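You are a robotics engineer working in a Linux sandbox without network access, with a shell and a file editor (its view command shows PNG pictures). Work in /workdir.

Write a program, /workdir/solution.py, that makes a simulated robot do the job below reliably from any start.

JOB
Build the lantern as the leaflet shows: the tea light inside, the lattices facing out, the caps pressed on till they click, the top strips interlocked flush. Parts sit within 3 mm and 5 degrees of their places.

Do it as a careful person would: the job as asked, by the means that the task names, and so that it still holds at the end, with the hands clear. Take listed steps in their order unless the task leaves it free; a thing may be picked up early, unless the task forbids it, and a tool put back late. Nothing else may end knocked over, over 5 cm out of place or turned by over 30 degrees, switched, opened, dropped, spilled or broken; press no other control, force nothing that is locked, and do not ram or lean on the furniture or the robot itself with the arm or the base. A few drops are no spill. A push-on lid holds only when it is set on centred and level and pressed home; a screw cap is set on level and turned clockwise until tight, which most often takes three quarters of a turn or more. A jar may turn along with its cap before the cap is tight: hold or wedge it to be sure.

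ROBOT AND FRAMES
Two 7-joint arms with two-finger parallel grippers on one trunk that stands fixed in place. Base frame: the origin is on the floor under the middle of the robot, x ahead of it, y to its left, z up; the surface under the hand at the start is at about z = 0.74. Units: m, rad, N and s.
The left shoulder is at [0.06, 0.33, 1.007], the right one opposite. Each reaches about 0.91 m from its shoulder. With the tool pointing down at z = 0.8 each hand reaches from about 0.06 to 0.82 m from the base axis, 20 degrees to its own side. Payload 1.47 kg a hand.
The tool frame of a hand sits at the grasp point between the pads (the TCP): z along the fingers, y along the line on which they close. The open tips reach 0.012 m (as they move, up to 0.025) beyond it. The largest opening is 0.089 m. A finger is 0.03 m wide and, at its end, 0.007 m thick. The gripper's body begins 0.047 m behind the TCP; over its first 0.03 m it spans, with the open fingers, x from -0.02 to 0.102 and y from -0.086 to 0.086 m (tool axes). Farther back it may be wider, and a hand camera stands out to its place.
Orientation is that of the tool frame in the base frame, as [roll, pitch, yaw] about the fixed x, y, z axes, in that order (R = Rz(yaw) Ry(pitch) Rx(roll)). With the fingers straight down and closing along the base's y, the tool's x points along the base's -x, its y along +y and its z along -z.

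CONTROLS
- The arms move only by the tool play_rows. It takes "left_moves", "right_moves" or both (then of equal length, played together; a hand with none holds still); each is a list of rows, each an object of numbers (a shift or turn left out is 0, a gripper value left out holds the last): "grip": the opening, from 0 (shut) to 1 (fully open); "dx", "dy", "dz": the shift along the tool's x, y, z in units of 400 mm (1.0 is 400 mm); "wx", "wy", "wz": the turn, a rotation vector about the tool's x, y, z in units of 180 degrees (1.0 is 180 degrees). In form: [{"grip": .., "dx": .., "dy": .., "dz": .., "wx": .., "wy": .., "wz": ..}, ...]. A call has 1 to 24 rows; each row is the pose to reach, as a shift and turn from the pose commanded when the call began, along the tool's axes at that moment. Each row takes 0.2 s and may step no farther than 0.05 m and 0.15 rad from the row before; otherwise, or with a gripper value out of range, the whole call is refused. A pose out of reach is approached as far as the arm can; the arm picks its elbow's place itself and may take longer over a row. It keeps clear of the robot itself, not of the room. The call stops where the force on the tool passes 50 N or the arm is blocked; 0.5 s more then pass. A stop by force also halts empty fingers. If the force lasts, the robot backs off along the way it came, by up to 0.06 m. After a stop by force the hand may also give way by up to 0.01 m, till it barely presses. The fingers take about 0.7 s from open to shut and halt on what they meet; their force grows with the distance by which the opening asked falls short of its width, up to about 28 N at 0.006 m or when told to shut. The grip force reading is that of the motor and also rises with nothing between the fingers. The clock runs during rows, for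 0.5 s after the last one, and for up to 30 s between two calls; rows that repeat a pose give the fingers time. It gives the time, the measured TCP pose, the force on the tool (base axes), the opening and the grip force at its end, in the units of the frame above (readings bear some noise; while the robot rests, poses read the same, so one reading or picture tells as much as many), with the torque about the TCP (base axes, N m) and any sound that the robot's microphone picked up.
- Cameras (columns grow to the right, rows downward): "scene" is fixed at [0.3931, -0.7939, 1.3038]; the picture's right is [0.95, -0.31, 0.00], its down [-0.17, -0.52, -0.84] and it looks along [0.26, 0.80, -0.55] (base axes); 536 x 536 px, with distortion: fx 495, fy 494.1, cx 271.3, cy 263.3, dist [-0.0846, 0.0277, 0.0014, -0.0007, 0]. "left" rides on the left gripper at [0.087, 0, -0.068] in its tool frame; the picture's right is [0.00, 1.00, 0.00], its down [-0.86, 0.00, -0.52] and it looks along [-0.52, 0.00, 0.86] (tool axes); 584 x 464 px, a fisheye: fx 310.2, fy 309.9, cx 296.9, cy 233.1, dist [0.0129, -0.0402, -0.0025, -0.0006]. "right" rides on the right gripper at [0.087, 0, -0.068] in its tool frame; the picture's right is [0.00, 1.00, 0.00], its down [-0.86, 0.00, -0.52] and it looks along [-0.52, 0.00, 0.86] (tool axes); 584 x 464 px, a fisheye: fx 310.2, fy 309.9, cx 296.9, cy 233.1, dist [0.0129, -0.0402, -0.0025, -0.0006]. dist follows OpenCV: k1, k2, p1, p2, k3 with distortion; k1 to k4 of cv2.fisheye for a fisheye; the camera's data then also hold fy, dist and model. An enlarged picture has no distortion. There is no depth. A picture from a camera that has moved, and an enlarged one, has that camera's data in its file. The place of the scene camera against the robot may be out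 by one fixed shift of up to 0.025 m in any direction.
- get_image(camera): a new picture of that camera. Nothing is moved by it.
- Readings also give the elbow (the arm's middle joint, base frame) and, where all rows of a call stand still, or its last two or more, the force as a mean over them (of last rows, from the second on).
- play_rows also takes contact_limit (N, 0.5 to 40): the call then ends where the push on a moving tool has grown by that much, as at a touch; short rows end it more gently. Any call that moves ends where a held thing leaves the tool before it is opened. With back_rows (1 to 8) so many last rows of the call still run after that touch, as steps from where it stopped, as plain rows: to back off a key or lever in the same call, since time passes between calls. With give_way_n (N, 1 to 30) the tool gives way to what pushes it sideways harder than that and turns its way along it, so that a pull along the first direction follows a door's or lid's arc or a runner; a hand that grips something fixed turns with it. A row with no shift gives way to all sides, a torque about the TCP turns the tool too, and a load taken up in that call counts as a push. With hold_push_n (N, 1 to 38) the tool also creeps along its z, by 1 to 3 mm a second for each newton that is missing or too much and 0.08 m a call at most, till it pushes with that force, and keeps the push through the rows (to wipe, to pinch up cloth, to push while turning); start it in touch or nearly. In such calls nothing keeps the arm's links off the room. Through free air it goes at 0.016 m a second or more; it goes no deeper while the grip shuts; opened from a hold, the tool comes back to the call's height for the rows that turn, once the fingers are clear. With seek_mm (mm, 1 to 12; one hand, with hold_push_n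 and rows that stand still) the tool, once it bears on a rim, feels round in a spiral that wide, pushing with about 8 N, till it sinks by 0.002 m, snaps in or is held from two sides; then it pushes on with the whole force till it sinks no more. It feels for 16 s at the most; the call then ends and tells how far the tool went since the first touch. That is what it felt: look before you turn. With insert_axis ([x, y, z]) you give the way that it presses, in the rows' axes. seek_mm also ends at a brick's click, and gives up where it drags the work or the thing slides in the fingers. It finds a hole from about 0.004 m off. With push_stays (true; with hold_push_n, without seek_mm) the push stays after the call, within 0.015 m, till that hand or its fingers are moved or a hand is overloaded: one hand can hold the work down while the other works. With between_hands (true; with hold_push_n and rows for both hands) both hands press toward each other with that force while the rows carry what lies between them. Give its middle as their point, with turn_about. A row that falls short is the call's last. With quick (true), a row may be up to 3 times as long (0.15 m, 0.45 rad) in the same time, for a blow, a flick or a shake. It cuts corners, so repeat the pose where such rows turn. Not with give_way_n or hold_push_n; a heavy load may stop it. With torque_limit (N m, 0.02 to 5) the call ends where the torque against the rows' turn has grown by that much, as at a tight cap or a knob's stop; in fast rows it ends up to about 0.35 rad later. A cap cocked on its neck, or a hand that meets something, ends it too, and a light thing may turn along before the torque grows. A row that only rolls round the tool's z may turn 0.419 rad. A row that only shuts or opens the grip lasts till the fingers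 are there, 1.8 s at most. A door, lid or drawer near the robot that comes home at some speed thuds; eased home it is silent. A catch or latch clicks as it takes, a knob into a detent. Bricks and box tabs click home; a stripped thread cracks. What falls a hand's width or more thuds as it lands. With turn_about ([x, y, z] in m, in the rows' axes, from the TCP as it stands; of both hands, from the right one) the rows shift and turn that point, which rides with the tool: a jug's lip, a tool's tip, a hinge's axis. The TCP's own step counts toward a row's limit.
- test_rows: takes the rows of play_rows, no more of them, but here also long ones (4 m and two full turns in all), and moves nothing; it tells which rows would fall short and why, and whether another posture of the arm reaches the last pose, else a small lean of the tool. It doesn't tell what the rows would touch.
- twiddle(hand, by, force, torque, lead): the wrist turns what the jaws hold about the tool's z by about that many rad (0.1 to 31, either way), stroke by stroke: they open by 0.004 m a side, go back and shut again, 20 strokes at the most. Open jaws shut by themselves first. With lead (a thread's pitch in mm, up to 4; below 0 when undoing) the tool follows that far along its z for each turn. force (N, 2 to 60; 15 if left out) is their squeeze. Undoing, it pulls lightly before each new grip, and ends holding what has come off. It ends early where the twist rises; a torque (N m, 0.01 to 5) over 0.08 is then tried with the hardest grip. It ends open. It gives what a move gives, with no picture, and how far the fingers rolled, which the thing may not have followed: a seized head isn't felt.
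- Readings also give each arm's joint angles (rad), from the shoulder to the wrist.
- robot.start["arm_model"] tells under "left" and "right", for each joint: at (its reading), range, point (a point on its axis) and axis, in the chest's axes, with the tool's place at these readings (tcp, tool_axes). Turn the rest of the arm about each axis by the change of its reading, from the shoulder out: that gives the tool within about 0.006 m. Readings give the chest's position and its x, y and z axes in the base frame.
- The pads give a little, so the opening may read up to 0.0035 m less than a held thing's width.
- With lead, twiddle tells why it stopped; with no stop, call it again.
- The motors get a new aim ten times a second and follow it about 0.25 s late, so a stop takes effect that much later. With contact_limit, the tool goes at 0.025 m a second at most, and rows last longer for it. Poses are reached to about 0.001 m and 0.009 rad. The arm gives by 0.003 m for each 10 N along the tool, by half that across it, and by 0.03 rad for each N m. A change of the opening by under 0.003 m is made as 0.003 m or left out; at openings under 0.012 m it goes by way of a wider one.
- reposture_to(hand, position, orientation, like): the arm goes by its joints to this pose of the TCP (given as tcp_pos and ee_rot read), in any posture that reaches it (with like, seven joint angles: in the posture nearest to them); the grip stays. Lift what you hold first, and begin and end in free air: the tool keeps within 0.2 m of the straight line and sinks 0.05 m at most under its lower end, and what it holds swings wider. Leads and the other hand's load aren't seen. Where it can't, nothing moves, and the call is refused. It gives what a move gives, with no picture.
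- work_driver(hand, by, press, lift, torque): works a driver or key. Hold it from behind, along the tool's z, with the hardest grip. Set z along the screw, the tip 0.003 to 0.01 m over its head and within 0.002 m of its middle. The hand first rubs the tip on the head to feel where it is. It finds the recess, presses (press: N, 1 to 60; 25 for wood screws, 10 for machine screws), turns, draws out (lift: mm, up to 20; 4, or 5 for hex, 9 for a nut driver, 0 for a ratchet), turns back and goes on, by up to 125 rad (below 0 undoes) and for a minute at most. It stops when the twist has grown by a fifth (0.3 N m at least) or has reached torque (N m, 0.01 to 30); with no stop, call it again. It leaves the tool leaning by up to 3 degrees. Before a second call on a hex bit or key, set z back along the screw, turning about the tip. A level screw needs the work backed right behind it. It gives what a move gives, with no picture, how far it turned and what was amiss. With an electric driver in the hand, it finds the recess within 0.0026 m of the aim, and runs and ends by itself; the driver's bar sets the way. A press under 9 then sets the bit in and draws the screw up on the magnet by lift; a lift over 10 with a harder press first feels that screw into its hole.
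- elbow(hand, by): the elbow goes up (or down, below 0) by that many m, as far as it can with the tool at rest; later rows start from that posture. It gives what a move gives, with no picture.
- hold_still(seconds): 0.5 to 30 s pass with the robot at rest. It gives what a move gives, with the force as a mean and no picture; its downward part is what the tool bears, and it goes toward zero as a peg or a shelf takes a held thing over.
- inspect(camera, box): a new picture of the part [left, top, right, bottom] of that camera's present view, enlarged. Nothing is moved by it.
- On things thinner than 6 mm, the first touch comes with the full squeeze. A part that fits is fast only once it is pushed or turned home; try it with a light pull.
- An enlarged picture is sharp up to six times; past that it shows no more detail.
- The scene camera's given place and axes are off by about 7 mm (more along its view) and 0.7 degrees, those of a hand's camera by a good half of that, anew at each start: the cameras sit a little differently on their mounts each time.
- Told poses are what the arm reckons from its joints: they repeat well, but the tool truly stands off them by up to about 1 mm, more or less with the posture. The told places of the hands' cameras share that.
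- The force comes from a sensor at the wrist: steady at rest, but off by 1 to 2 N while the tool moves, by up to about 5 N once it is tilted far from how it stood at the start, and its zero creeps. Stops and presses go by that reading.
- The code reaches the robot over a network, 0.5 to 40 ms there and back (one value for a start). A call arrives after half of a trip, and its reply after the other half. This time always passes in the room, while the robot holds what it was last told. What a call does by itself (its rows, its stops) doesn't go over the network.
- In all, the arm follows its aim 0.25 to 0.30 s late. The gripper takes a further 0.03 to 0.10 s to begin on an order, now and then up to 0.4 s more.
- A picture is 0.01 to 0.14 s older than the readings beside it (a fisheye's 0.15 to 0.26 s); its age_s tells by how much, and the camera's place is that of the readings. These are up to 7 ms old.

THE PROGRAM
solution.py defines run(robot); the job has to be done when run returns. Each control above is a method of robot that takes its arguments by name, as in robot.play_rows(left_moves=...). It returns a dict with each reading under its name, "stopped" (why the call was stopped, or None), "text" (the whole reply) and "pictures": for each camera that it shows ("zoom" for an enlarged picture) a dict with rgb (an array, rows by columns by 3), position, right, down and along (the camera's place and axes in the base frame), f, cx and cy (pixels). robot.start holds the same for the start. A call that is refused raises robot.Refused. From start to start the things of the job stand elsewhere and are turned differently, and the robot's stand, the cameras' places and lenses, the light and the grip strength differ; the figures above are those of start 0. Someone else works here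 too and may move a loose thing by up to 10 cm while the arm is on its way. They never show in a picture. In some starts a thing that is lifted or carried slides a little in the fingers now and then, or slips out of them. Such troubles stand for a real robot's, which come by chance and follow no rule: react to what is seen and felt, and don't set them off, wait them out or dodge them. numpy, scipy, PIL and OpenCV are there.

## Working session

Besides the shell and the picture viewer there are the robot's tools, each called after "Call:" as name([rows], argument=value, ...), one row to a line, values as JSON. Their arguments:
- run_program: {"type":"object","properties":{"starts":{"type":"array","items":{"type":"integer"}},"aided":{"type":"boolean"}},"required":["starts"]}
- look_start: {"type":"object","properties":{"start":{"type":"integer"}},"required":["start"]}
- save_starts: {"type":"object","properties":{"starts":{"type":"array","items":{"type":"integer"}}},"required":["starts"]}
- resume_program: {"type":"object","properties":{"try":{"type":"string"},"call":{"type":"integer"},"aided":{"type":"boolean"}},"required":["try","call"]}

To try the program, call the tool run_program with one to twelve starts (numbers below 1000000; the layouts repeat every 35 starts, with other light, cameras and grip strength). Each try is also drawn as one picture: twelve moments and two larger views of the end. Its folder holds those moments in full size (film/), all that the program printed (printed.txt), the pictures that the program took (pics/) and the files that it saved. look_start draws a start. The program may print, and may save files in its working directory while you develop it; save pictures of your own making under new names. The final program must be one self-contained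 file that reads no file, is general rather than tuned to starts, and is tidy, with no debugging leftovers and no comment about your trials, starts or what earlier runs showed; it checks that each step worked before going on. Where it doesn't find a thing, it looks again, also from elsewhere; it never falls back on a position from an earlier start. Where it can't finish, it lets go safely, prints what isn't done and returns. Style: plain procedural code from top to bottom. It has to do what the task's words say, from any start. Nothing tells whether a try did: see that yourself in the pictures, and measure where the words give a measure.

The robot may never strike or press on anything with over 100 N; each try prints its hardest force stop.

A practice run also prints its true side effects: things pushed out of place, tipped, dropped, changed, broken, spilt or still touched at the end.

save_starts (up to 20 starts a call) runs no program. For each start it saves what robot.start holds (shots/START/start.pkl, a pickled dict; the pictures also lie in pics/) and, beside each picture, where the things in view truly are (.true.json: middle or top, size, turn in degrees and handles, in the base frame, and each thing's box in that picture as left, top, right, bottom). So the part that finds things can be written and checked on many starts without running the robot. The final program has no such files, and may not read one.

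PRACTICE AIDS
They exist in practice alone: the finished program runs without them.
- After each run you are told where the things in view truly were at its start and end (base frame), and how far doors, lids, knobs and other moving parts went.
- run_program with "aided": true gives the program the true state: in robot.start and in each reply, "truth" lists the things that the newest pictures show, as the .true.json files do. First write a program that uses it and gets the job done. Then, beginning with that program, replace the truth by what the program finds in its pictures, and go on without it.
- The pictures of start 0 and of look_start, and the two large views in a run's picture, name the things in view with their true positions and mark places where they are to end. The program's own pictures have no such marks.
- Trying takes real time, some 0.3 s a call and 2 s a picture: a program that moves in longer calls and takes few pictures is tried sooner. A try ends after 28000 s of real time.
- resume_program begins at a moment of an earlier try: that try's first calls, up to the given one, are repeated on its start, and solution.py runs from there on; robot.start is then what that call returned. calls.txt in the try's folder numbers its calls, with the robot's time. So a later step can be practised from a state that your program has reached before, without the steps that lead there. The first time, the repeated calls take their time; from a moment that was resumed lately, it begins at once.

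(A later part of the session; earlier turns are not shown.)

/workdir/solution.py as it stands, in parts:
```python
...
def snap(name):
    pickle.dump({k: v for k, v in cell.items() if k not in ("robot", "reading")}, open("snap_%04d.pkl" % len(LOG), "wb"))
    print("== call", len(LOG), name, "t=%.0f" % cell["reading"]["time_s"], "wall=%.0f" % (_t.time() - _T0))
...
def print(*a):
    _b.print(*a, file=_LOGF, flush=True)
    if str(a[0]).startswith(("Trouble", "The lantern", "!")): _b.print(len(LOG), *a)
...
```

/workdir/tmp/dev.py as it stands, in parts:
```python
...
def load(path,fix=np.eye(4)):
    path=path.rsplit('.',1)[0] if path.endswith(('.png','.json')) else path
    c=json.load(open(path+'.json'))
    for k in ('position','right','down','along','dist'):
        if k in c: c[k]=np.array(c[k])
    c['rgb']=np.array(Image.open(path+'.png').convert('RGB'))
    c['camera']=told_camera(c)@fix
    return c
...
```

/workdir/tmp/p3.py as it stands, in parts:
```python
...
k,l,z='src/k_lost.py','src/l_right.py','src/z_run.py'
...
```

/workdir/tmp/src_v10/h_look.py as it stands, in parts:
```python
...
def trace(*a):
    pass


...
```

Call:
run_program(starts=[336,339,340,341,343,346,347,349,352,353,355,357])

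```text
start 336: the simulator could not run this start; take another

start 339: the program ran to its end; ended at 1999 s after 839 calls; force stops 0; side effects: none; picture: runs/052_start339/film.png
truly, at the start (base frame, m): 
truly, at the end (base frame, m): lantern base middle [0.461, 0.206, 0.751], turned 97.0 degrees; battery tea light middle [0.462, 0.205, 0.776], turned -69.0 degrees; grooved post middle [0.4, 0.254, 0.83], turned -83.0 degrees; lattice panel middle [0.407, 0.199, 0.824], turned -83.0 degrees; notched strip middle [0.441, 0.204, 0.901], turned -83.0 degrees; grooved post middle [0.509, 0.268, 0.83], turned -173.0 degrees; lattice panel middle [0.469, 0.152, 0.824], turned 7.0 degrees; notched strip middle [0.483, 0.209, 0.901], turned -83.0 degrees; grooved post middle [0.414, 0.145, 0.83], turned 7.0 degrees; lattice panel middle [0.516, 0.213, 0.824], turned 97.0 degrees; notched strip middle [0.46, 0.227, 0.901], turned 7.0 degrees; grooved post middle [0.523, 0.158, 0.83], turned 97.0 degrees; lattice panel middle [0.455, 0.261, 0.824], turned -173.0 degrees; notched strip middle [0.465, 0.186, 0.901], turned -173.0 degrees; lantern top frame middle [0.462, 0.206, 0.894], turned 97.0 degrees; cherry cap middle [0.414, 0.145, 0.911], turned 145.0 degrees
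39 Trouble: the lantern is not where it was
262 ! dropped frame 15 20 [0.4  0.2  0.97]
262 Trouble: the frame is not in the fingers
354 ! dropped cap 5 15 [0.58 0.22 0.94]
354 Trouble: the cap is not in the fingers
567 ! dropped lower strip 3 19 [ 0.44 -0.05  0.89]
567 Trouble: the lower strip is not in the fingers
713 ! dropped upper strip 6 24 [0.52 0.02 0.91]
713 Trouble: the upper strip is not in the fingers
838 The lantern is built.

start 340: the program ran to its end; ended at 1754 s after 783 calls; force stops 0; side effects: none; picture: runs/052_start340/film.png
truly, at the start (base frame, m): 
truly, at the end (base frame, m): lantern base middle [0.548, 0.047, 0.751], turned -153.0 degrees; battery tea light middle [0.547, 0.047, 0.776], turned -109.0 degrees; grooved post middle [0.571, 0.121, 0.83], turned -153.0 degrees; lattice panel middle [0.596, 0.072, 0.824], turned 117.0 degrees; notched strip middle [0.566, 0.057, 0.901], turned 117.0 degrees; grooved post middle [0.524, -0.027, 0.829], turned 27.0 degrees; lattice panel middle [0.573, -0.002, 0.824], turned 27.0 degrees; notched strip middle [0.529, 0.038, 0.901], turned -63.0 degrees; grooved post middle [0.622, 0.023, 0.83], turned 117.0 degrees; lattice panel middle [0.523, 0.096, 0.824], turned -153.0 degrees; notched strip middle [0.538, 0.066, 0.901], turned 27.0 degrees; grooved post middle [0.473, 0.071, 0.83], turned -63.0 degrees; lattice panel middle [0.498, 0.022, 0.824], turned 117.0 degrees; notched strip middle [0.557, 0.029, 0.901], turned -153.0 degrees; lantern top frame middle [0.548, 0.047, 0.894], turned -153.0 degrees; cherry cap middle [0.524, -0.027, 0.911], turned 9.0 degrees
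81 ! dropped light 5 42 [ 0.6  -0.16  1.09]
81 Trouble: the light is not in the fingers
373 ! dropped cap 5 28 [ 0.51 -0.05  0.99]
373 Trouble: the cap is not in the fingers
568 Trouble: the lantern is not where it was
659 ! dropped upper strip 3 19 [ 0.64 -0.15  0.9 ]
659 Trouble: the upper strip is not in the fingers
782 The lantern is built.

start 341: the program ran to its end; ended at 1694 s after 770 calls; force stops 0; side effects: none; picture: runs/052_start341/film.png
truly, at the start (base frame, m): 
truly, at the end (base frame, m): lantern base middle [0.624, 0.25, 0.751], turned -81.0 degrees; battery tea light middle [0.625, 0.25, 0.776], turned 60.0 degrees; grooved post middle [0.562, 0.296, 0.83], turned -81.0 degrees; lattice panel middle [0.679, 0.258, 0.824], turned 99.0 degrees; notched strip middle [0.646, 0.253, 0.901], turned 99.0 degrees; grooved post middle [0.687, 0.204, 0.83], turned 98.0 degrees; lattice panel middle [0.633, 0.196, 0.824], turned 9.0 degrees; notched strip middle [0.604, 0.247, 0.901], turned -81.0 degrees; grooved post middle [0.578, 0.187, 0.83], turned 9.0 degrees; lattice panel middle [0.617, 0.304, 0.824], turned -171.0 degrees; notched strip middle [0.628, 0.229, 0.901], turned -171.0 degrees; grooved post middle [0.671, 0.313, 0.83], turned -171.0 degrees; lattice panel middle [0.57, 0.241, 0.824], turned -82.0 degrees; notched strip middle [0.622, 0.27, 0.901], turned 9.0 degrees; lantern top frame middle [0.625, 0.25, 0.894], turned -171.0 degrees; cherry cap middle [0.671, 0.313, 0.911], turned -75.0 degrees
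63 ! dropped light 5 21 [0.51 0.48 0.94]
63 Trouble: the light is not in the fingers
406 ! dropped cap 4 18 [0.5  0.16 0.94]
406 Trouble: the cap is not in the fingers
604 ! dropped upper strip 6 26 [0.53 0.04 0.9 ]
604 Trouble: the upper strip is not in the fingers
769 The lantern is built.

start 343: the program ran to its end; ended at 1762 s after 779 calls; force stops 0; side effects: none; picture: runs/052_start343/film.png
truly, at the start (base frame, m): 
truly, at the end (base frame, m): lantern base middle [0.529, 0.079, 0.751], turned -115.0 degrees; battery tea light middle [0.529, 0.079, 0.776], turned 132.0 degrees; grooved post middle [0.502, 0.152, 0.83], turned -115.0 degrees; lattice panel middle [0.578, 0.055, 0.824], turned 65.0 degrees; notched strip middle [0.548, 0.07, 0.901], turned -115.0 degrees; grooved post middle [0.602, 0.105, 0.83], turned 155.0 degrees; lattice panel middle [0.552, 0.128, 0.824], turned 155.0 degrees; notched strip middle [0.51, 0.088, 0.901], turned -115.0 degrees; grooved post middle [0.555, 0.005, 0.83], turned 65.0 degrees; lattice panel middle [0.506, 0.028, 0.824], turned -25.0 degrees; notched strip middle [0.52, 0.06, 0.901], turned -25.0 degrees; grooved post middle [0.456, 0.052, 0.83], turned -25.0 degrees; lattice panel middle [0.479, 0.102, 0.824], turned -115.0 degrees; notched strip middle [0.538, 0.098, 0.901], turned 155.0 degrees; lantern top frame middle [0.529, 0.079, 0.894], turned 65.0 degrees; cherry cap middle [0.555, 0.005, 0.911], turned -118.0 degrees
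239 ! dropped frame 3 25 [0.63 0.33 0.87]
239 Trouble: the frame is not in the fingers
309 ! dropped cap 5 19 [ 0.49 -0.17  0.9 ]
309 Trouble: the cap is not in the fingers
481 ! dropped lower strip 3 22 [ 0.43 -0.09  0.88]
481 Trouble: the lower strip is not in the fingers
607 ! dropped upper strip 3 25 [ 0.58 -0.15  0.87]
607 Trouble: the upper strip is not in the fingers
777 The lantern is built.

start 346: the program ran to its end; ended at 2013 s after 821 calls; force stops 0; side effects: none; picture: runs/052_start346/film.png
truly, at the start (base frame, m): 
truly, at the end (base frame, m): lantern base middle [0.55, 0.077, 0.751], turned 102.0 degrees; battery tea light middle [0.55, 0.077, 0.776], turned 145.0 degrees; grooved post middle [0.592, 0.142, 0.83], turned -168.0 degrees; lattice panel middle [0.604, 0.088, 0.824], turned 102.0 degrees; notched strip middle [0.53, 0.072, 0.901], turned -78.0 degrees; grooved post middle [0.615, 0.034, 0.83], turned 102.0 degrees; lattice panel middle [0.562, 0.023, 0.824], turned 12.0 degrees; notched strip middle [0.571, 0.081, 0.901], turned -78.0 degrees; grooved post middle [0.508, 0.011, 0.83], turned 12.0 degrees; lattice panel middle [0.496, 0.065, 0.824], turned -78.0 degrees; notched strip middle [0.546, 0.097, 0.901], turned 12.0 degrees; grooved post middle [0.485, 0.119, 0.83], turned -78.0 degrees; lattice panel middle [0.539, 0.131, 0.824], turned -168.0 degrees; notched strip middle [0.555, 0.056, 0.901], turned -168.0 degrees; lantern top frame middle [0.55, 0.077, 0.894], turned 12.0 degrees; cherry cap middle [0.592, 0.142, 0.911], turned -102.0 degrees
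143 ! dropped post 11 20 [0.59 0.14 1.07]
143 Trouble: the post is not in the fingers
476 ! dropped cap 7 28 [ 0.54 -0.23  0.88]
476 Trouble: the cap is not in the fingers
702 ! dropped lower strip 4 23 [ 0.47 -0.22  0.9 ]
702 Trouble: the lower strip is not in the fingers
820 The lantern is built.

start 347: the program ran to its end; ended at 2405 s after 1005 calls; force stops 4, the hardest at 50 N; side effects: none; picture: runs/052_start347/film.png
truly, at the start (base frame, m): 
truly, at the end (base frame, m): lantern base middle [0.552, 0.081, 0.751], turned 174.0 degrees; battery tea light middle [0.553, 0.081, 0.776], turned 77.0 degrees; grooved post middle [0.601, 0.02, 0.83], turned 84.0 degrees; lattice panel middle [0.607, 0.074, 0.824], turned 83.0 degrees; notched strip middle [0.532, 0.083, 0.901], turned -96.0 degrees; grooved post middle [0.613, 0.129, 0.83], turned 174.0 degrees; lattice panel middle [0.546, 0.026, 0.824], turned -6.0 degrees; notched strip middle [0.573, 0.078, 0.901], turned 84.0 degrees; grooved post middle [0.491, 0.032, 0.83], turned -6.0 degrees; lattice panel middle [0.559, 0.135, 0.824], turned 174.0 degrees; notched strip middle [0.551, 0.059, 0.901], turned 174.0 degrees; grooved post middle [0.504, 0.141, 0.83], turned -96.0 degrees; lattice panel middle [0.497, 0.087, 0.824], turned -97.0 degrees; notched strip middle [0.555, 0.102, 0.901], turned 174.0 degrees; lantern top frame middle [0.553, 0.081, 0.894], turned -6.0 degrees; cherry cap middle [0.601, 0.02, 0.911], turned 160.0 degrees
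228 Trouble: the panel is not in the fingers
506 ! dropped frame 3 40 [0.48 0.47 0.82]
506 Trouble: the frame is not in the fingers
577 ! dropped cap 14 19 [0.5  0.14 0.97]
577 Trouble: the cap is not in the fingers
764 ! dropped lower strip 6 28 [ 0.49 -0.2   0.89]
764 Trouble: the lower strip is not in the fingers
821 Trouble: the lower strip is not in the fingers
941 ! dropped upper strip 4 23 [ 0.57 -0.11  0.92]
941 Trouble: the upper strip is not in the fingers
1003 The lantern is built.

start 349: the program ran to its end; ended at 1782 s after 798 calls; force stops 0; side effects: none; picture: runs/052_start349/film.png
truly, at the start (base frame, m): 
truly, at the end (base frame, m): lantern base middle [0.578, 0.127, 0.751], turned -48.0 degrees; battery tea light middle [0.579, 0.127, 0.776], turned 34.0 degrees; grooved post middle [0.582, 0.205, 0.83], turned -138.0 degrees; lattice panel middle [0.619, 0.164, 0.824], turned 132.0 degrees; notched strip middle [0.593, 0.111, 0.901], turned -138.0 degrees; grooved post middle [0.656, 0.123, 0.83], turned 132.0 degrees; lattice panel middle [0.541, 0.168, 0.824], turned -138.0 degrees; notched strip middle [0.565, 0.142, 0.901], turned -138.0 degrees; grooved post middle [0.575, 0.049, 0.83], turned 42.0 degrees; lattice panel middle [0.538, 0.09, 0.824], turned -48.0 degrees; notched strip middle [0.594, 0.141, 0.901], turned 132.0 degrees; grooved post middle [0.501, 0.13, 0.83], turned -48.0 degrees; lattice panel middle [0.616, 0.086, 0.824], turned 42.0 degrees; notched strip middle [0.564, 0.113, 0.901], turned -48.0 degrees; lantern top frame middle [0.579, 0.127, 0.894], turned -48.0 degrees; cherry cap middle [0.582, 0.205, 0.911], turned -41.0 degrees
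106 ! dropped post 4 22 [ 0.66 -0.01  1.08]
106 Trouble: the post is not in the fingers
277 ! dropped panel 5 17 [0.66 0.28 1.04]
277 Trouble: the panel is not in the fingers
331 Trouble: the panel did not come up as it should
385 Trouble: the panel did not come up as it should
797 The lantern is built.

start 352: the program ran to its end; ended at 1941 s after 826 calls; force stops 0; side effects: none; picture: runs/052_start352/film.png
truly, at the start (base frame, m): 
truly, at the end (base frame, m): lantern base middle [0.459, 0.178, 0.751], turned -89.0 degrees; battery tea light middle [0.459, 0.179, 0.776], turned -79.0 degrees; grooved post middle [0.403, 0.232, 0.83], turned -89.0 degrees; lattice panel middle [0.515, 0.179, 0.824], turned 91.0 degrees; notched strip middle [0.439, 0.178, 0.901], turned -89.0 degrees; grooved post middle [0.513, 0.235, 0.83], turned -179.0 degrees; lattice panel middle [0.459, 0.234, 0.824], turned -179.0 degrees; notched strip middle [0.481, 0.178, 0.901], turned 91.0 degrees; grooved post middle [0.405, 0.122, 0.83], turned 1.0 degrees; lattice panel middle [0.461, 0.123, 0.824], turned 1.0 degrees; notched strip middle [0.46, 0.157, 0.901], turned 1.0 degrees; grooved post middle [0.515, 0.124, 0.83], turned 91.0 degrees; lattice panel middle [0.404, 0.177, 0.824], turned -89.0 degrees; notched strip middle [0.459, 0.199, 0.901], turned -179.0 degrees; lantern top frame middle [0.46, 0.178, 0.894], turned -89.0 degrees; cherry cap middle [0.405, 0.122, 0.911], turned 123.0 degrees
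125 ! dropped post 3 27 [0.47 0.03 1.07]
125 Trouble: the post is not in the fingers
375 ! dropped cap 6 20 [0.54 0.03 0.95]
375 Trouble: the cap is not in the fingers
521 ! dropped lower strip 5 24 [ 0.7  -0.13  0.9 ]
521 Trouble: the lower strip is not in the fingers
567 Trouble: the lower strip is not where it was
825 The lantern is built.

start 353: the program ran to its end; ended at 1200 s after 582 calls; force stops 0; side effects: none; picture: runs/052_start353/film.png
truly, at the start (base frame, m): 
truly, at the end (base frame, m): lantern base middle [0.548, 0.039, 0.751], turned 93.0 degrees; battery tea light middle [0.548, 0.039, 0.776], turned -136.0 degrees; grooved post middle [0.606, -0.013, 0.83], turned 93.0 degrees; lattice panel middle [0.604, 0.041, 0.824], turned 93.0 degrees; notched strip middle [0.57, 0.04, 0.901], turned 93.0 degrees; grooved post middle [0.496, -0.019, 0.83], turned 3.0 degrees; lattice panel middle [0.552, -0.016, 0.824], turned 3.0 degrees; notched strip middle [0.528, 0.038, 0.901], turned -87.0 degrees; grooved post middle [0.601, 0.097, 0.83], turned -177.0 degrees; lattice panel middle [0.546, 0.094, 0.824], turned -177.0 degrees; notched strip middle [0.548, 0.06, 0.901], turned 3.0 degrees; grooved post middle [0.491, 0.091, 0.83], turned -87.0 degrees; lattice panel middle [0.494, 0.036, 0.824], turned -87.0 degrees; notched strip middle [0.549, 0.018, 0.901], turned -177.0 degrees; lantern top frame middle [0.549, 0.039, 0.894], turned 93.0 degrees; cherry cap middle [0.601, 0.097, 0.911], turned -106.0 degrees
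83 ! dropped post 5 9 [ 0.61 -0.01  0.9 ]
83 Trouble: the post is not in the fingers
225 ! dropped panel 6 14 [0.53 0.1  1.03]
225 Trouble: the panel is not in the fingers
581 The lantern is built.

start 355: the program ran to its end; ended at 2050 s after 832 calls; force stops 0; side effects: lamp cap on the floor; picture: runs/052_start355/film.png
truly, at the start (base frame, m): 
truly, at the end (base frame, m): 
50 Trouble: the light is not in the fingers
152 Trouble: the post is not in the fingers
472 ! dropped frame 5 29 [0.64 0.37 0.88]
472 Trouble: the frame is not in the fingers
599 ! dropped cap 5 18 [ 0.51 -0.02  0.99]
599 Trouble: the cap is not in the fingers
664 Trouble: no place to look from
664 Trouble: no place to look from
664 Trouble: no place to look from
664 Trouble: no place to look from
664 Trouble: the cap is not to be found
717 Trouble: no place to look from
717 Trouble: no place to look from
717 Trouble: no place to look from
717 Trouble: no place to look from
717 Trouble: no place to look from
717 Trouble: no place to look from
717 Trouble: no place to look from
717 Trouble: no place to look from
717 Trouble: the cap is not to be found
770 Trouble: no place to look from
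770 Trouble: no place to look from
770 Trouble: no place to look from
770 Trouble: no place to look from
778 Trouble: the cap is not to be found
831 Trouble: no place to look from
831 Trouble: no place to look from
831 Trouble: no place to look from
831 Trouble: no place to look from
831 Trouble: no place to look from
831 Trouble: no place to look from
831 Trouble: no place to look from
831 Trouble: no place to look from
831 Trouble: the cap is not to be found
831 The lantern is not finished: gave up on fit next

start 357: the program ran to its end; ended at 1757 s after 792 calls; force stops 0; side effects: none; picture: runs/052_start357/film.png
truly, at the start (base frame, m): 
truly, at the end (base frame, m): lantern base middle [0.518, 0.11, 0.751], turned -105.0 degrees; battery tea light middle [0.518, 0.11, 0.776], turned 59.0 degrees; grooved post middle [0.585, 0.149, 0.83], turned 165.0 degrees; lattice panel middle [0.571, 0.096, 0.824], turned 75.0 degrees; notched strip middle [0.539, 0.104, 0.901], turned -105.0 degrees; grooved post middle [0.451, 0.07, 0.83], turned -15.0 degrees; lattice panel middle [0.532, 0.163, 0.824], turned 166.0 degrees; notched strip middle [0.498, 0.115, 0.901], turned -105.0 degrees; grooved post middle [0.557, 0.042, 0.83], turned 76.0 degrees; lattice panel middle [0.465, 0.123, 0.824], turned -104.0 degrees; notched strip middle [0.523, 0.13, 0.901], turned -15.0 degrees; grooved post middle [0.479, 0.177, 0.83], turned -105.0 degrees; lattice panel middle [0.504, 0.057, 0.824], turned -14.0 degrees; notched strip middle [0.513, 0.089, 0.901], turned 165.0 degrees; lantern top frame middle [0.518, 0.109, 0.894], turned -105.0 degrees; cherry cap middle [0.557, 0.042, 0.911], turned 74.0 degrees
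277 ! dropped frame 5 25 [0.63 0.35 0.89]
277 Trouble: the frame is not in the fingers
368 ! dropped cap 6 18 [ 0.6  -0.1   0.93]
368 Trouble: the cap is not in the fingers
563 ! dropped lower strip 5 27 [ 0.71 -0.09  0.89]
563 Trouble: the lower strip is not in the fingers
673 ! dropped upper strip 6 23 [ 0.54 -0.05  0.94]
673 Trouble: the upper strip is not in the fingers
790 The lantern is built.
```

```bash
cd /workdir && cp tmp/final_036.py solution.py; cat > tmp/t55.py <<'EOF'
import pickle,numpy as np,glob,sys
for f in sorted(glob.glob('runs/%s*/log.pkl'%sys.argv[1])):
    L=pickle.load(open(f,'rb')); rel=[]; presses=[]
    for n,(name,a,q) in enumerate(L):
        h='left' if 'left_moves' in a or a.get('hand')=='left' else 'right'
        if 'snap' in str(q.get('heard')) and a.get('contact_limit')!=18: rel.append(n)
        if a.get('contact_limit')==18:
            if not presses or presses[-1][-1][0]!=n-1: presses.append([])
            presses[-1].append((n,q[h+'_tcp_pos'][2],q[h+'_contact_force'][2],'snap' in str(q.get('heard'))))
    print(f[5:-8],'early',rel,' | '.join('sank %.1f snap@%s end %.0f'%(1000*(P[0][1]-P[-1][1]),[round(F) for _,_,F,s in P if s],P[-1][2]) for P in presses))
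EOF
python tmp/t55.py 052; grep -nE "panel|lattice" runs/052_start340/trace.txt | grep -v "#" | cut -c1-150 | head -30; grep -n "def tell_lattice" -B22 -A26 src/h_look.py
```

```text
052_start339 early [] sank 1.2 snap@[17] end 24 | sank 1.1 snap@[19] end 25 | sank 1.2 snap@[20] end 28 | sank 1.0 snap@[14] end 27
052_start340 early [] sank 1.1 snap@[19] end 23 | sank 1.2 snap@[17] end 26 | sank 1.2 snap@[18] end 23 | sank 1.3 snap@[18] end 22
052_start341 early [] sank 1.1 snap@[15] end 28 | sank 1.2 snap@[18] end 24 | sank 1.0 snap@[16] end 25 | sank 1.3 snap@[15] end 24
052_start343 early [] sank 1.3 snap@[15] end 24 | sank 1.2 snap@[18] end 25 | sank 1.2 snap@[15] end 28 | sank 1.1 snap@[15] end 25
052_start346 early [] sank 1.3 snap@[20] end 26 | sank 1.2 snap@[18] end 24 | sank 1.2 snap@[20] end 23 | sank 1.1 snap@[16] end 26
052_start347 early [] sank 1.3 snap@[18] end 24 | sank 1.3 snap@[18] end 22 | sank 1.2 snap@[20] end 24 | sank 1.2 snap@[18] end 26
052_start349 early [] sank 1.1 snap@[18] end 23 | sank 1.2 snap@[15] end 26 | sank 1.4 snap@[15] end 23 | sank 1.3 snap@[18] end 22
052_start352 early [] sank 0.9 snap@[19] end 25 | sank 1.4 snap@[18] end 26 | sank 1.2 snap@[18] end 23 | sank 1.2 snap@[20] end 25
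052_start353 early [] sank 1.2 snap@[16] end 25 | sank 1.2 snap@[18] end 29 | sank 1.3 snap@[18] end 22 | sank 1.2 snap@[19] end 24
052_start355 early [] 
052_start357 early [] sank 1.4 snap@[17] end 24 | sank 1.2 snap@[19] end 24 | sank 1.3 snap@[19] end 24 | sank 1.5 snap@[16] end 25
14:  lattice 43 555 0 0 0.82676476
15:  lattice 2 528 0 0 0.82676476
16:  lattice 34 570 0 0 0.82676476
17:  lattice -79 1185 0 0 0.82676476
143:panel left 3
160:panel left 2
181:panel left 0
202:panel left 1
191-        outward = post["pose"][:3, :3] @ turn(UP * (face * np.pi / 2 + 0.5 * (-1) ** attempt))[:, 0]
192-        outward *= np.sign(3 * outward[2] + (-outward[0] if attempt < 2 else outward[0]))
193-        hand = view_from(apply(post["pose"], UP * 0.08), 0.24, -outward - UP * 0.9)
194-        votes += 2 * groove_votes(post, look(hand, corners(solid(post))))
195-    post["pose"] = post["pose"] @ level(0, 0, 0, np.argmax(votes + np.roll(votes, -1)) * np.pi / 2)
196-    print("  post", np.argmax(votes + np.roll(votes, -1)))
197-
198-
199-def roughness(panel, side, pictures):
200-    """How full of edges the pictures show points on that face of a panel."""
201-    points = apply(panel["pose"], np.array([(x, 3.2 * side, z) for x in range(-36, 37, 6) for z in range(24, 112, 6)]) * MM)
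202-    values = []
203-    for picture in pictures:
204-        eye, uv = picture["camera"][:3, 3], project(picture, points)
205-        shown = inside(picture, uv) & (unit(eye - points) @ panel["pose"][:3, 1] * side > 0.3)
206-        column, row = uv[shown & ~hidden(eye, points, screens_for(picture, panel))].astype(int).T
207-        if "roughness" not in picture:
208-            picture["roughness"] = cv2.GaussianBlur(sum(directed_edges(picture)), (0, 0), 1.2)
209-        values.append(picture["roughness"][row, column])
210-    return np.concatenate(values)
211-
212-
213:def tell_lattice(panel, pictures):
214-    """Find which side of a panel has the lattice: it is full of edges, and the paper side is smooth."""
215-    front, back = (roughness(panel, side, pictures) - cell["roughness"] for side in (-1, 1))
216-    print("  lattice", round(front.sum()), len(front), round(back.sum()), len(back), cell["roughness"])
217-    if front.sum() < back.sum():
218-        panel["pose"] = panel["pose"] @ level(0, 0, 0, np.pi)
219-
220-
221-def view_from(point, distance, wanted, hands=HANDS):
222-    """Bring a camera to look at the point, as nearly along the wanted direction as the arms allow. Returns the hand."""
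223-    options = []
224-    for hand in hands:
225-        mount = cell["mount"][hand]
226-        poses = np.array([aim((0, 0, 0), yaw, lean * np.array([np.cos(way), np.sin(way)]))
227-                          for yaw in np.arange(24) * np.pi / 12 for lean in (0.0, 0.2, 0.4, 0.6) for way in np.arange(8) * np.pi / 4])
228-        cameras = poses @ mount
229-        poses = shifted(poses, point - distance * cameras[:, :3, 2] - cameras[:, :3, 3])
230-        moves = np.linalg.norm(poses[:, :3] - cell["command"][hand][:3], axis=(1, 2))
231-        eases = ease(hand, poses)
232-        scores = 0.1 * np.minimum(eases, 1) - np.linalg.norm(cameras[:, :3, 2] - unit(np.array(wanted)), axis=1) - 0.05 * moves
233-        options += [(score, hand, T) for score, T, e in zip(scores, poses, eases) if e > 0.1]
234-    others = obstacles()
235-    screens = [B for B in others if gaps([pose(point)], [box(*[-1, 1] * 3)], [B])[0] > 0.008]
236-    for _, hand, T in sorted(options, key=lambda option: -option[0]):
237-        if room(hand, [T], FULL_OPENING, others)[0] > 0.02 and not hidden((T @ cell["mount"][hand])[:3, 3], point[None], screens)[0]:
238-            travel(hand, T, FULL_OPENING)
239-            return hand
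```

View /workdir/runs/052_start340/film.png

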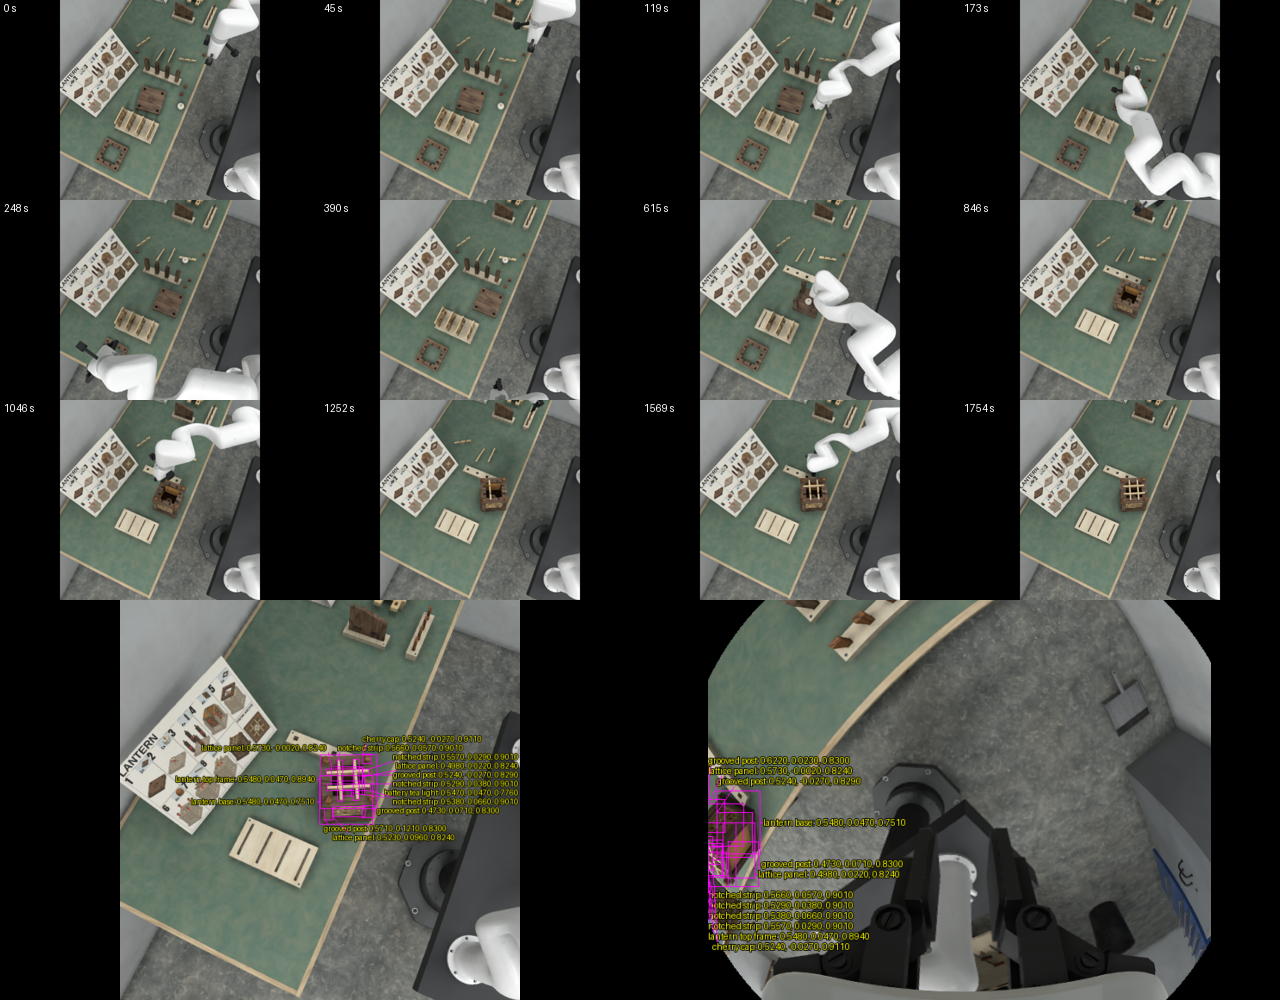

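```bash
cd /workdir && grep -n "roughness\|tell_lattice" src/*.py | cut -c1-190; sed -n 1,190p src/h_look.py
```

```text
src/h_look.py:67:    faces = [np.concatenate([roughness(panel, side, pictures) for panel in of_kind("panel")]) for side in (-1, 1)]
src/h_look.py:68:    cell["roughness"] = np.mean([values.mean() for values in faces if len(values)])
src/h_look.py:70:        tell_lattice(panel, pictures)
src/h_look.py:199:def roughness(panel, side, pictures):
src/h_look.py:207:        if "roughness" not in picture:
src/h_look.py:208:            picture["roughness"] = cv2.GaussianBlur(sum(directed_edges(picture)), (0, 0), 1.2)
src/h_look.py:209:        values.append(picture["roughness"][row, column])
src/h_look.py:213:def tell_lattice(panel, pictures):
src/h_look.py:215:    front, back = (roughness(panel, side, pictures) - cell["roughness"] for side in (-1, 1))
src/h_look.py:216:    print("  lattice", round(front.sum()), len(front), round(back.sum()), len(back), cell["roughness"])
src/k_lost.py:305:        tell_lattice(part, close + showing(part, surveyed))


# ---------------------------------------------------------------- looking

# Where the left hand surveys the table from: x, y, z, yaw in degrees, lean along x and y. The right hand mirrors them.
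SURVEY = [(0.38, 0.54, 1.10, 0, 0.55, 0), (0.58, 0.56, 1.06, 100, 0.1, 0), (0.68, 0.46, 1.10, 0, 0.55, 0),
          (0.60, 0.30, 1.08, 80, 0.3, 0.35), (0.66, 0.18, 1.10, 0, 0.55, 0), (0.52, 0.14, 1.06, -100, 0, 0),
          (0.42, 0.16, 1.10, -100, 0, -0.5), (0.45, 0.33, 1.06, 0, -0.1, 0)]
KIT = {"base": 1, "light": 1, "post": 4, "panel": 4, "frame": 1, "cap": 4, "lower strip": 4}


def begin(robot):
    start = robot.start
    cell.update(robot=robot, reading=start, table=0.74, parts=[], fixtures=[], held={}, snaps=0, surveys=0, green=(-0.2, -0.1, 4.8),
                missed={hand: [] for hand in HANDS}, shoulder={}, mount={}, camera_fix={}, command={}, lens=start["pictures"], top=box(250, 1350, -1500, 1500, 640, 740))
    for hand in HANDS:
        cell["shoulder"][hand] = np.array(start["chest position"]) + start["arm_model"][hand]["point"][0]
        cell["command"][hand] = tool(hand)
    for hand in HANDS:
        centre_wrist(hand)
        play(hand, between(hand, cell["command"][hand], PARKED[hand]), FULL_OPENING)


def centre_wrist(hand):
    """Rise clear of the table and roll the tool to the middle of the last joint's range."""
    model = cell["robot"].start["arm_model"][hand]
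    roll = -cell["reading"][hand + "_joint angles"][6] * np.sign(np.dot(model["axis"][6], model["tool_axes"][2]))
    start = cell["command"][hand]
    rise = max(0.0, 1.09 - start[2, 3])
    play(hand, [shifted(start, UP * rise * f) for f in np.linspace(0.2, 1, 5)]
         + [shifted(start, UP * rise) @ level(0, 0, 0, roll * f) for f in np.linspace(0, 1, 16)[1:]])


def survey():
    """Picture the whole table with both hands, each time from other places, and set their cameras right by these pictures."""
    pictures, tables = [], []
    wander = np.random.default_rng(cell["surveys"]).uniform(-1, 1, 3) * (0.02, 0.03, 15) * (cell["surveys"] > 0)
    cell["surveys"] += 1
    for hand, side in (("right", -1), ("left", 1)):
        own, mounts = [], []
        for x, y, z, yaw, lean_x, lean_y in np.array(SURVEY) + (wander[0], wander[1], 0, wander[2], 0, 0):
            travel(hand, aim((x, 0.065 + side * (y - 0.065), z), np.pi + side * yaw * DEG, (lean_x, side * lean_y)), FULL_OPENING)
            own.append(call("get_image", camera=hand)["pictures"][hand])
            own[-1]["screens"] = finger_screens(tool(hand), opening(hand))
            mounts.append(to_vector(inverse(tool(hand)) @ told_camera(own[-1])))
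        cell["mount"][hand] = from_vector(np.mean(mounts, axis=0))
        cell["camera_fix"][hand], table = calibrate(own, cell["table"])
        pictures += own
        tables.append(table)
    if not cell["parts"]:
        cell["table"] = np.mean(tables)
    return pictures


def take_stock():
    """List what stands on the table."""
    pictures = survey()
    cell["parts"], cell["fixtures"] = find_things(pictures)
    missing = [kind for kind, count in KIT.items() for _ in range(count - len(of_kind(kind)))]
    if missing and (cell["surveys"] < 3 or not all(of_kind(kind) for kind in KIT)):
        raise Trouble("not seen: " + ", ".join(missing))
    cell["colours"] = cell["latest colours"] = learn_colours(pictures)
    for strip in of_kind("lower strip"):
        tell_notches(strip, pictures)
    for post in of_kind("post"):
        tell_grooves(post, pictures)
    faces = [np.concatenate([roughness(panel, side, pictures) for panel in of_kind("panel")]) for side in (-1, 1)]
    cell["roughness"] = np.mean([values.mean() for values in faces if len(values)])
    for panel in of_kind("panel"):
        tell_lattice(panel, pictures)
    cell["parts"] += [dict(kind=kind, pose=the_base()["pose"], lost=True) for kind in missing]


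def finger_screens(T, width):
    """The pieces of a hand that stand in its own camera's view."""
    boxes = gripper_boxes(width)
    return placed(T, boxes[:1] + boxes[6:], 0.8 * MM)


def corners(boxes):
    signs = np.array(list(itertools.product((-1, 1), repeat=3)))
    return np.concatenate([apply(T, signs * half) for T, half in boxes])


def look(hand, points):
    """A picture from the hand's camera as it stands, enlarged as far as these points allow."""
    lens = cell["lens"][hand]
    told, fix = tool(hand) @ cell["mount"][hand], cell["camera_fix"][hand]
    local = apply(inverse(told @ fix), points)
    uv, size = pixels(lens, local), np.array(lens["rgb"].shape[1::-1])
    spare = np.minimum(lens["f"] * 0.01 / np.linalg.norm(local, axis=1)[:, None], 30)
    low, high = np.maximum((uv - spare).min(axis=0), 0), np.minimum((uv + spare).max(axis=0), size)
    half = max((high - low).max() / 2, 70)
    if half > 200:
        picture = call("get_image", camera=hand)["pictures"][hand]
    else:
        middle = np.clip((low + high) / 2, half, size - half)
        picture = call("inspect", camera=hand, box=np.r_[middle - half, middle + half].astype(int).tolist())["pictures"]["zoom"]
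    told[:3, 3] = picture["position"]
    picture["camera"] = told @ fix @ inverse(told) @ told_camera(picture)
    picture["tool"] = told @ inverse(cell["mount"][hand])
    picture["screens"] = finger_screens(picture["tool"], opening(hand))
    return picture


def screens_for(picture, *parts):
    """All that may hide some of these parts."""
    close = [other for other in cell["parts"] if not other.get("lost") and not any(other is part for part in parts)
             and np.linalg.norm(other["pose"][:2, 3] - parts[0]["pose"][:2, 3]) < 0.25]
    return picture.get("screens", []) + [B for other in close for B in solid(other)] + cell["fixtures"]


def best_fit(picture, form, guess, spread, screens, pivot=None):
    """Fit a shape near the guess, and search ever more widely as long as it matches badly. Returns its pose and match."""
    T, match = fit_shape(picture, form, guess, spread, screens, pivot, search=False)
    for scale, good in ((1, 0.97), (2.5, 0.8)):
        if match < good:
            other, other_match = fit_shape(picture, form, guess, scale * np.array(spread), screens, pivot)
            if other_match > match + 0.02 * scale:
                T, match = other, other_match
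    trace(picture, form, screens, guess, T, match, pivot)
    return T, match


def better_fit(picture, form, T, match, guesses, spread, screens, pivot=None):
    """The pose and match given, unless a fit from one of the other guesses is clearly better."""
    for guess in guesses:
        other, other_match = fit_shape(picture, form, guess, spread, screens, pivot)
        if other_match > match + 0.04:
            T, match = other, other_match
    trace(picture, form, screens, guesses[0], T, match, pivot)
    return T, match


def trace(*a):
    pass


def showing(part, pictures):
    """The pictures that have the part in view, the nearest first."""
    middle = corners(solid(part)).mean(0)
    return sorted((picture for picture in pictures if inside(picture, project(picture, middle), 40)),
                  key=lambda picture: np.linalg.norm(picture["camera"][:3, 3] - middle))


def tell_notches(part, pictures):
    """Weigh up whether a strip's notches face up or down. Returns whether that changed the belief."""
    if not part["kind"].endswith("strip"):
        return False
    for picture in showing(part, pictures)[:6]:
        screens = screens_for(picture, part)
        T, _ = fit_shape(picture, SHAPES[part["kind"]], part["pose"], (1.5, 1.5, 0.5, 0.2, 0.2, 1), screens, search=False)
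        for kind, sign in (("lower strip", 1), ("upper strip", -1)):
            tried, _ = fit_shape(picture, SHAPES[kind], T, (0.7, 0.7, 0.3, 0.1, 0.1, 0.3), screens, search=False)
            points, normals, weights = visible_edges(picture, SHAPES[kind], tried, screens)
            if len(points):
                part["notches"] = part.get("notches", 0) + sign * (edges_found(picture, apply(tried, points), normals) - 0.6) @ weights
    before, part["kind"] = part["kind"], "lower strip" if part.get("notches", 0) >= 0 else "upper strip"
    print("  side", part["kind"], round(part.get("notches", 0)))
    return part["kind"] != before


def groove_votes(post, picture):
    """For each face of the post: above 0 if the picture shows a dark groove along it, below 0 if it shows none."""
    screens, eye, votes = screens_for(picture, post), picture["camera"][:3, 3], np.zeros(4)
    T, _ = fit_shape(picture, SHAPES["post"], post["pose"], (1.5, 1.5, 0.5, 0.2, 0.2, 1), screens, search=False)
    grey = np.log(picture["rgb"].astype(np.float32).mean(2) + 8)
    z, y = np.mgrid[120:18:-2.0, -8:8.1:0.5]
    for k in range(4):
        face = T @ level(0, 0, 0, k * np.pi / 2)
        points = apply(face, np.dstack([np.full_like(y, 11), y, z]) * MM)
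        uv, sight = project(picture, points), unit(eye - points[25, 16]) @ face[:3, :3]
        rows = (inside(picture, uv) & ~hidden(eye, points.reshape(-1, 3), screens).reshape(y.shape)).all(axis=1)
        if sight[0] > max(0.1, 0.58 * abs(sight[1])) and rows.sum() >= 12:
            profile = np.median(from_above(picture, grey, points, 0)[rows], axis=0)
            darker = min(profile[:7].mean(), profile[-7:].mean()) - profile[9:-9].min()
            width = abs(np.linalg.det([uv[25, -1] - uv[25, 0], unit(uv[30, 16] - uv[20, 16])]))
            votes[k] = np.clip((darker - 0.21) / 0.1, -1 if width > 9 else 0, 2)
    return votes


def tell_grooves(post, pictures):
    """Find which way a post's grooves face; where the pictures leave a doubt, look at the faces in question."""
    votes = sum((groove_votes(post, picture) for picture in showing(post, pictures)), np.zeros(4))
    for attempt in range(4):
        margins = votes[:2] - votes[2:]
        print("  grooves", votes)
        if abs(margins).min() >= 1.9:
            break
        face = np.argmin(abs(margins))
```

```bash
cd /workdir && python - <<'EOF'
import glob,re,numpy as np
rows=[]
for f in sorted(glob.glob('runs/0[2-5]*/trace.txt')):
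    v=[l.split()[1:] for l in open(f) if l.startswith('  lattice')][:4]
    if len(v)==4 and len(v[0])==5:
        v=np.array(v,float); m=(v[:,0]-v[:,2])/(v[:,1]+v[:,3]); rows.append((abs(m).min(),f[5:-10],m.round(2).tolist(),v[:,1].astype(int).tolist(),v[:,3].astype(int).tolist(),round(v[0,4],2)))
rows.sort(); print(len(rows))
for r in rows[:22]: print(r[1:])
print(np.percentile([r[0] for r in rows],[10,25,50,75]))
EOF
```

```text
98
('052_start340', [0.08, 0.0, 0.06, -0.07], [555, 528, 570, 1185], [0, 0, 0, 0], np.float64(0.83))
('052_start349', [0.4, 0.4, 0.4, 0.19], [569, 658, 600, 887], [60, 0, 0, 0], np.float64(0.51))
('037_start287', [0.25, 0.32, 0.31, 0.2], [0, 585, 687, 729], [280, 18, 0, 0], np.float64(0.67))
('052_start341', [0.22, 0.28, 0.21, 0.34], [0, 55, 328, 446], [395, 197, 0, 0], np.float64(0.66))
('032_start157', [0.22, 0.4, 0.24, 0.3], [0, 11, 571, 735], [486, 195, 14, 0], np.float64(0.63))
('052_start346', [0.3, 0.24, 0.22, 0.32], [0, 109, 585, 584], [409, 255, 0, 0], np.float64(0.6))
('024_start38', [0.36, 0.23, 0.27, 0.24], [0, 0, 301, 565], [376, 350, 211, 0], np.float64(0.61))
('032_start154', [0.23, 0.31, 0.26, 0.27], [0, 0, 163, 545], [659, 378, 217, 0], np.float64(0.62))
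('034_start144', [0.28, 0.37, 0.33, 0.23], [4, 585, 706, 732], [272, 28, 0, 0], np.float64(0.65))
('032_start155', [0.4, 0.32, 0.24, 0.38], [0, 0, 0, 372], [688, 695, 331, 138], np.float64(0.64))
('029_start39', [0.27, 0.34, 0.31, 0.24], [0, 585, 648, 756], [273, 21, 0, 0], np.float64(0.63))
('037_start294', [0.31, 0.33, 0.24, 0.25], [0, 0, 151, 505], [813, 298, 197, 0], np.float64(0.63))
('034_start154', [0.25, 0.3, 0.24, 0.24], [0, 0, 165, 548], [644, 378, 215, 0], np.float64(0.62))
('034_start145', [0.3, 0.32, 0.28, 0.24], [69, 585, 658, 671], [350, 0, 0, 0], np.float64(0.61))
('037_start283', [0.39, 0.35, 0.38, 0.25], [0, 0, 270, 456], [332, 327, 195, 0], np.float64(0.66))
('043_start322', [0.28, 0.38, 0.31, 0.25], [0, 585, 665, 733], [256, 22, 0, 0], np.float64(0.69))
('052_start347', [0.27, 0.44, 0.39, 0.25], [0, 0, 234, 533], [741, 253, 189, 0], np.float64(0.66))
('024_start39', [0.27, 0.34, 0.3, 0.25], [0, 585, 651, 757], [273, 22, 0, 0], np.float64(0.64))
('032_start144', [0.29, 0.36, 0.36, 0.25], [4, 585, 713, 742], [275, 36, 0, 0], np.float64(0.62))
('035_start218', [0.26, 0.34, 0.35, 0.28], [0, 0, 301, 585], [520, 365, 254, 0], np.float64(0.63))
('024_start42', [0.3, 0.33, 0.36, 0.26], [12, 585, 744, 736], [332, 31, 0, 0], np.float64(0.66))
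('029_start48', [0.35, 0.32, 0.27, 0.38], [0, 21, 585, 627], [463, 258, 0, 0], np.float64(0.72))
[0.24011973 0.27563289 0.30361306 0.33217835]
```

```bash
cd /workdir && python - <<'EOF'
import glob,re,numpy as np
A=[];B=[];R=[]
for f in sorted(glob.glob('runs/0[2-5]*/trace.txt')):
    V=[l.split()[1:] for l in open(f) if l.startswith('  lattice')]
    V=[v for v in V if len(v)==5]
    for k,v in enumerate(V):
        fs,fn,bs,bn,t=map(float,v)
        a,b=(t+fs/fn if fn>40 else np.nan),(t+bs/bn if bn>40 else np.nan)
        if k<4 and len(V)>=4 and 'start' in f:
            A.append(a);B.append(b)
        else: R.append((f[5:-10],round(a,2),int(fn),round(b,2),int(bn)))
A,B=np.array(A),np.array(B); p=[0,1,5,25,50,75,95,99,100]
print(np.nanpercentile(A,p).round(2)); print(np.nanpercentile(B,p).round(2))
print(len(R)); 
vals=np.array([x for r in R for x in (r[1],r[3]) if x==x]); print(np.sort(vals))
EOF
grep -n "def directed_edges" -A16 src/c_fit.py
```

```text
[0.66 0.78 0.86 0.93 0.99 1.03 1.15 1.24 1.28]
[0.03 0.05 0.16 0.25 0.3  0.35 0.42 1.15 1.24]
413
[0.   0.   0.   0.   0.   0.   0.   0.   0.   0.   0.   0.   0.   0.
 0.   0.   0.   0.   0.   0.   0.   0.   0.   0.01 0.01 0.01 0.01 0.01
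 0.01 0.01 0.01 0.01 0.01 0.01 0.01 0.01 0.01 0.01 0.01 0.01 0.01 0.01
 0.01 0.01 0.01 0.01 0.01 0.01 0.01 0.01 0.01 0.01 0.01 0.01 0.01 0.01
 0.01 0.01 0.01 0.01 0.01 0.01 0.01 0.01 0.01 0.01 0.01 0.01 0.01 0.01
 0.01 0.01 0.01 0.01 0.01 0.01 0.01 0.01 0.01 0.01 0.01 0.01 0.01 0.01
 0.01 0.01 0.01 0.01 0.01 0.02 0.02 0.02 0.02 0.02 0.02 0.02 0.02 0.02
 0.02 0.02 0.02 0.02 0.02 0.02 0.02 0.02 0.02 0.02 0.02 0.02 0.02 0.02
 0.02 0.02 0.02 0.02 0.02 0.02 0.02 0.02 0.03 0.03 0.03 0.03 0.03 0.03
 0.03 0.03 0.04 0.04 0.04 0.04 0.04 0.05 0.05 0.05 0.06 0.06 0.06 0.07
 0.07 0.08 0.08 0.08 0.08 0.08 0.09 0.09 0.09 0.11 0.14 0.14 0.15 0.15
 0.16 0.17 0.17 0.17 0.18 0.27 0.43 0.61 0.7  0.72 0.73 0.73 0.77 0.77
 0.78 0.8  0.81 0.83 0.83 0.83 0.84 0.85 0.85 0.86 0.86 0.87 0.87 0.87
 0.87 0.87 0.88 0.88 0.89 0.91 0.93 0.93 0.95 0.96 0.98 0.98 0.98 0.99
 0.99 0.99 1.01 1.02 1.03 1.03 1.04 1.04 1.04 1.04 1.04 1.05 1.05 1.05
 1.05 1.05 1.06 1.06 1.06 1.07 1.07 1.07 1.08 1.09 1.09 1.1  1.1  1.1
 1.1  1.1  1.1  1.1  1.1  1.1  1.1  1.1  1.1  1.11 1.11 1.11 1.11 1.11
 1.11 1.12 1.12 1.13 1.13 1.13 1.13 1.13 1.13 1.13 1.14 1.14 1.14 1.14
 1.14 1.14 1.15 1.15 1.15 1.15 1.15 1.15 1.16 1.16 1.16 1.16 1.16 1.16
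 1.16 1.16 1.16 1.16 1.17 1.17 1.17 1.17 1.17 1.17 1.17 1.18 1.18 1.18
 1.18 1.18 1.18 1.18 1.18 1.18 1.18 1.19 1.19 1.19 1.19 1.19 1.19 1.19
 1.19 1.19 1.19 1.19 1.19 1.19 1.19 1.19 1.2  1.2  1.2  1.2  1.2  1.2
 1.2  1.2  1.2  1.21 1.21 1.21 1.21 1.21 1.21 1.21 1.21 1.21 1.21 1.21
 1.21 1.21 1.21 1.21 1.22 1.22 1.22 1.22 1.22 1.22 1.22 1.22 1.22 1.22
 1.22 1.22 1.22 1.22 1.22 1.22 1.22 1.22 1.23 1.23 1.23 1.23 1.23 1.23
 1.23 1.23 1.23 1.23 1.23 1.24 1.24 1.24 1.24 1.24 1.24 1.24 1.24 1.24
 1.24 1.24 1.25 1.25 1.25 1.25 1.25 1.25 1.25 1.25 1.25 1.25 1.26 1.26
 1.26 1.26 1.26 1.26 1.26 1.26 1.26 1.26 1.26 1.27 1.27 1.27 1.27 1.27
 1.28 1.28 1.28 1.28 1.28 1.28 1.28 1.28 1.28 1.28 1.28 1.28 1.29 1.29
 1.29 1.29 1.29 1.29 1.29 1.29 1.29 1.29 1.29 1.29 1.29 1.29 1.29 1.29
 1.3  1.3  1.31 1.31 1.31 1.32 1.32 1.32]
72:def directed_edges(picture):
73-    """How strong an edge runs through each pixel, for each of eight directions."""
74-    image = cv2.GaussianBlur(picture["rgb"].astype(np.float32), (0, 0), 1.1)
75-    gx, gy = cv2.Sobel(image, -1, 1, 0, scale=1 / 8), cv2.Sobel(image, -1, 0, 1, scale=1 / 8)
76-    xx, xy, yy = (gx * gx).mean(2), (gx * gy).mean(2), (gy * gy).mean(2)
77-    strength = edge_strength(np.sqrt(xx + yy) / 1.5, image.mean(2))
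78-    for angle in np.arange(8) * np.pi / 8:
79-        c, s = float(np.cos(angle)), float(np.sin(angle))
80-        yield strength * ((c * c * xx + 2 * c * s * xy + s * s * yy) / (xx + yy + 1e-6)) ** 4
81-
82-
83-def edge_values(picture, sharp, uv, normals):
84-    """What the widely (0) or narrowly (1) blurred maps say of edges with these normals at these pixels."""
85-    if "edge_maps" not in picture:
86-        picture["edge_maps"] = np.array([[cv2.convertScaleAbs(cv2.GaussianBlur(edges, (0, 0), blur), alpha=255) for blur in (3.5, 1.2)]
87-                                         for edges in directed_edges(picture)])
88-    maps = picture["edge_maps"][:, sharp]
```

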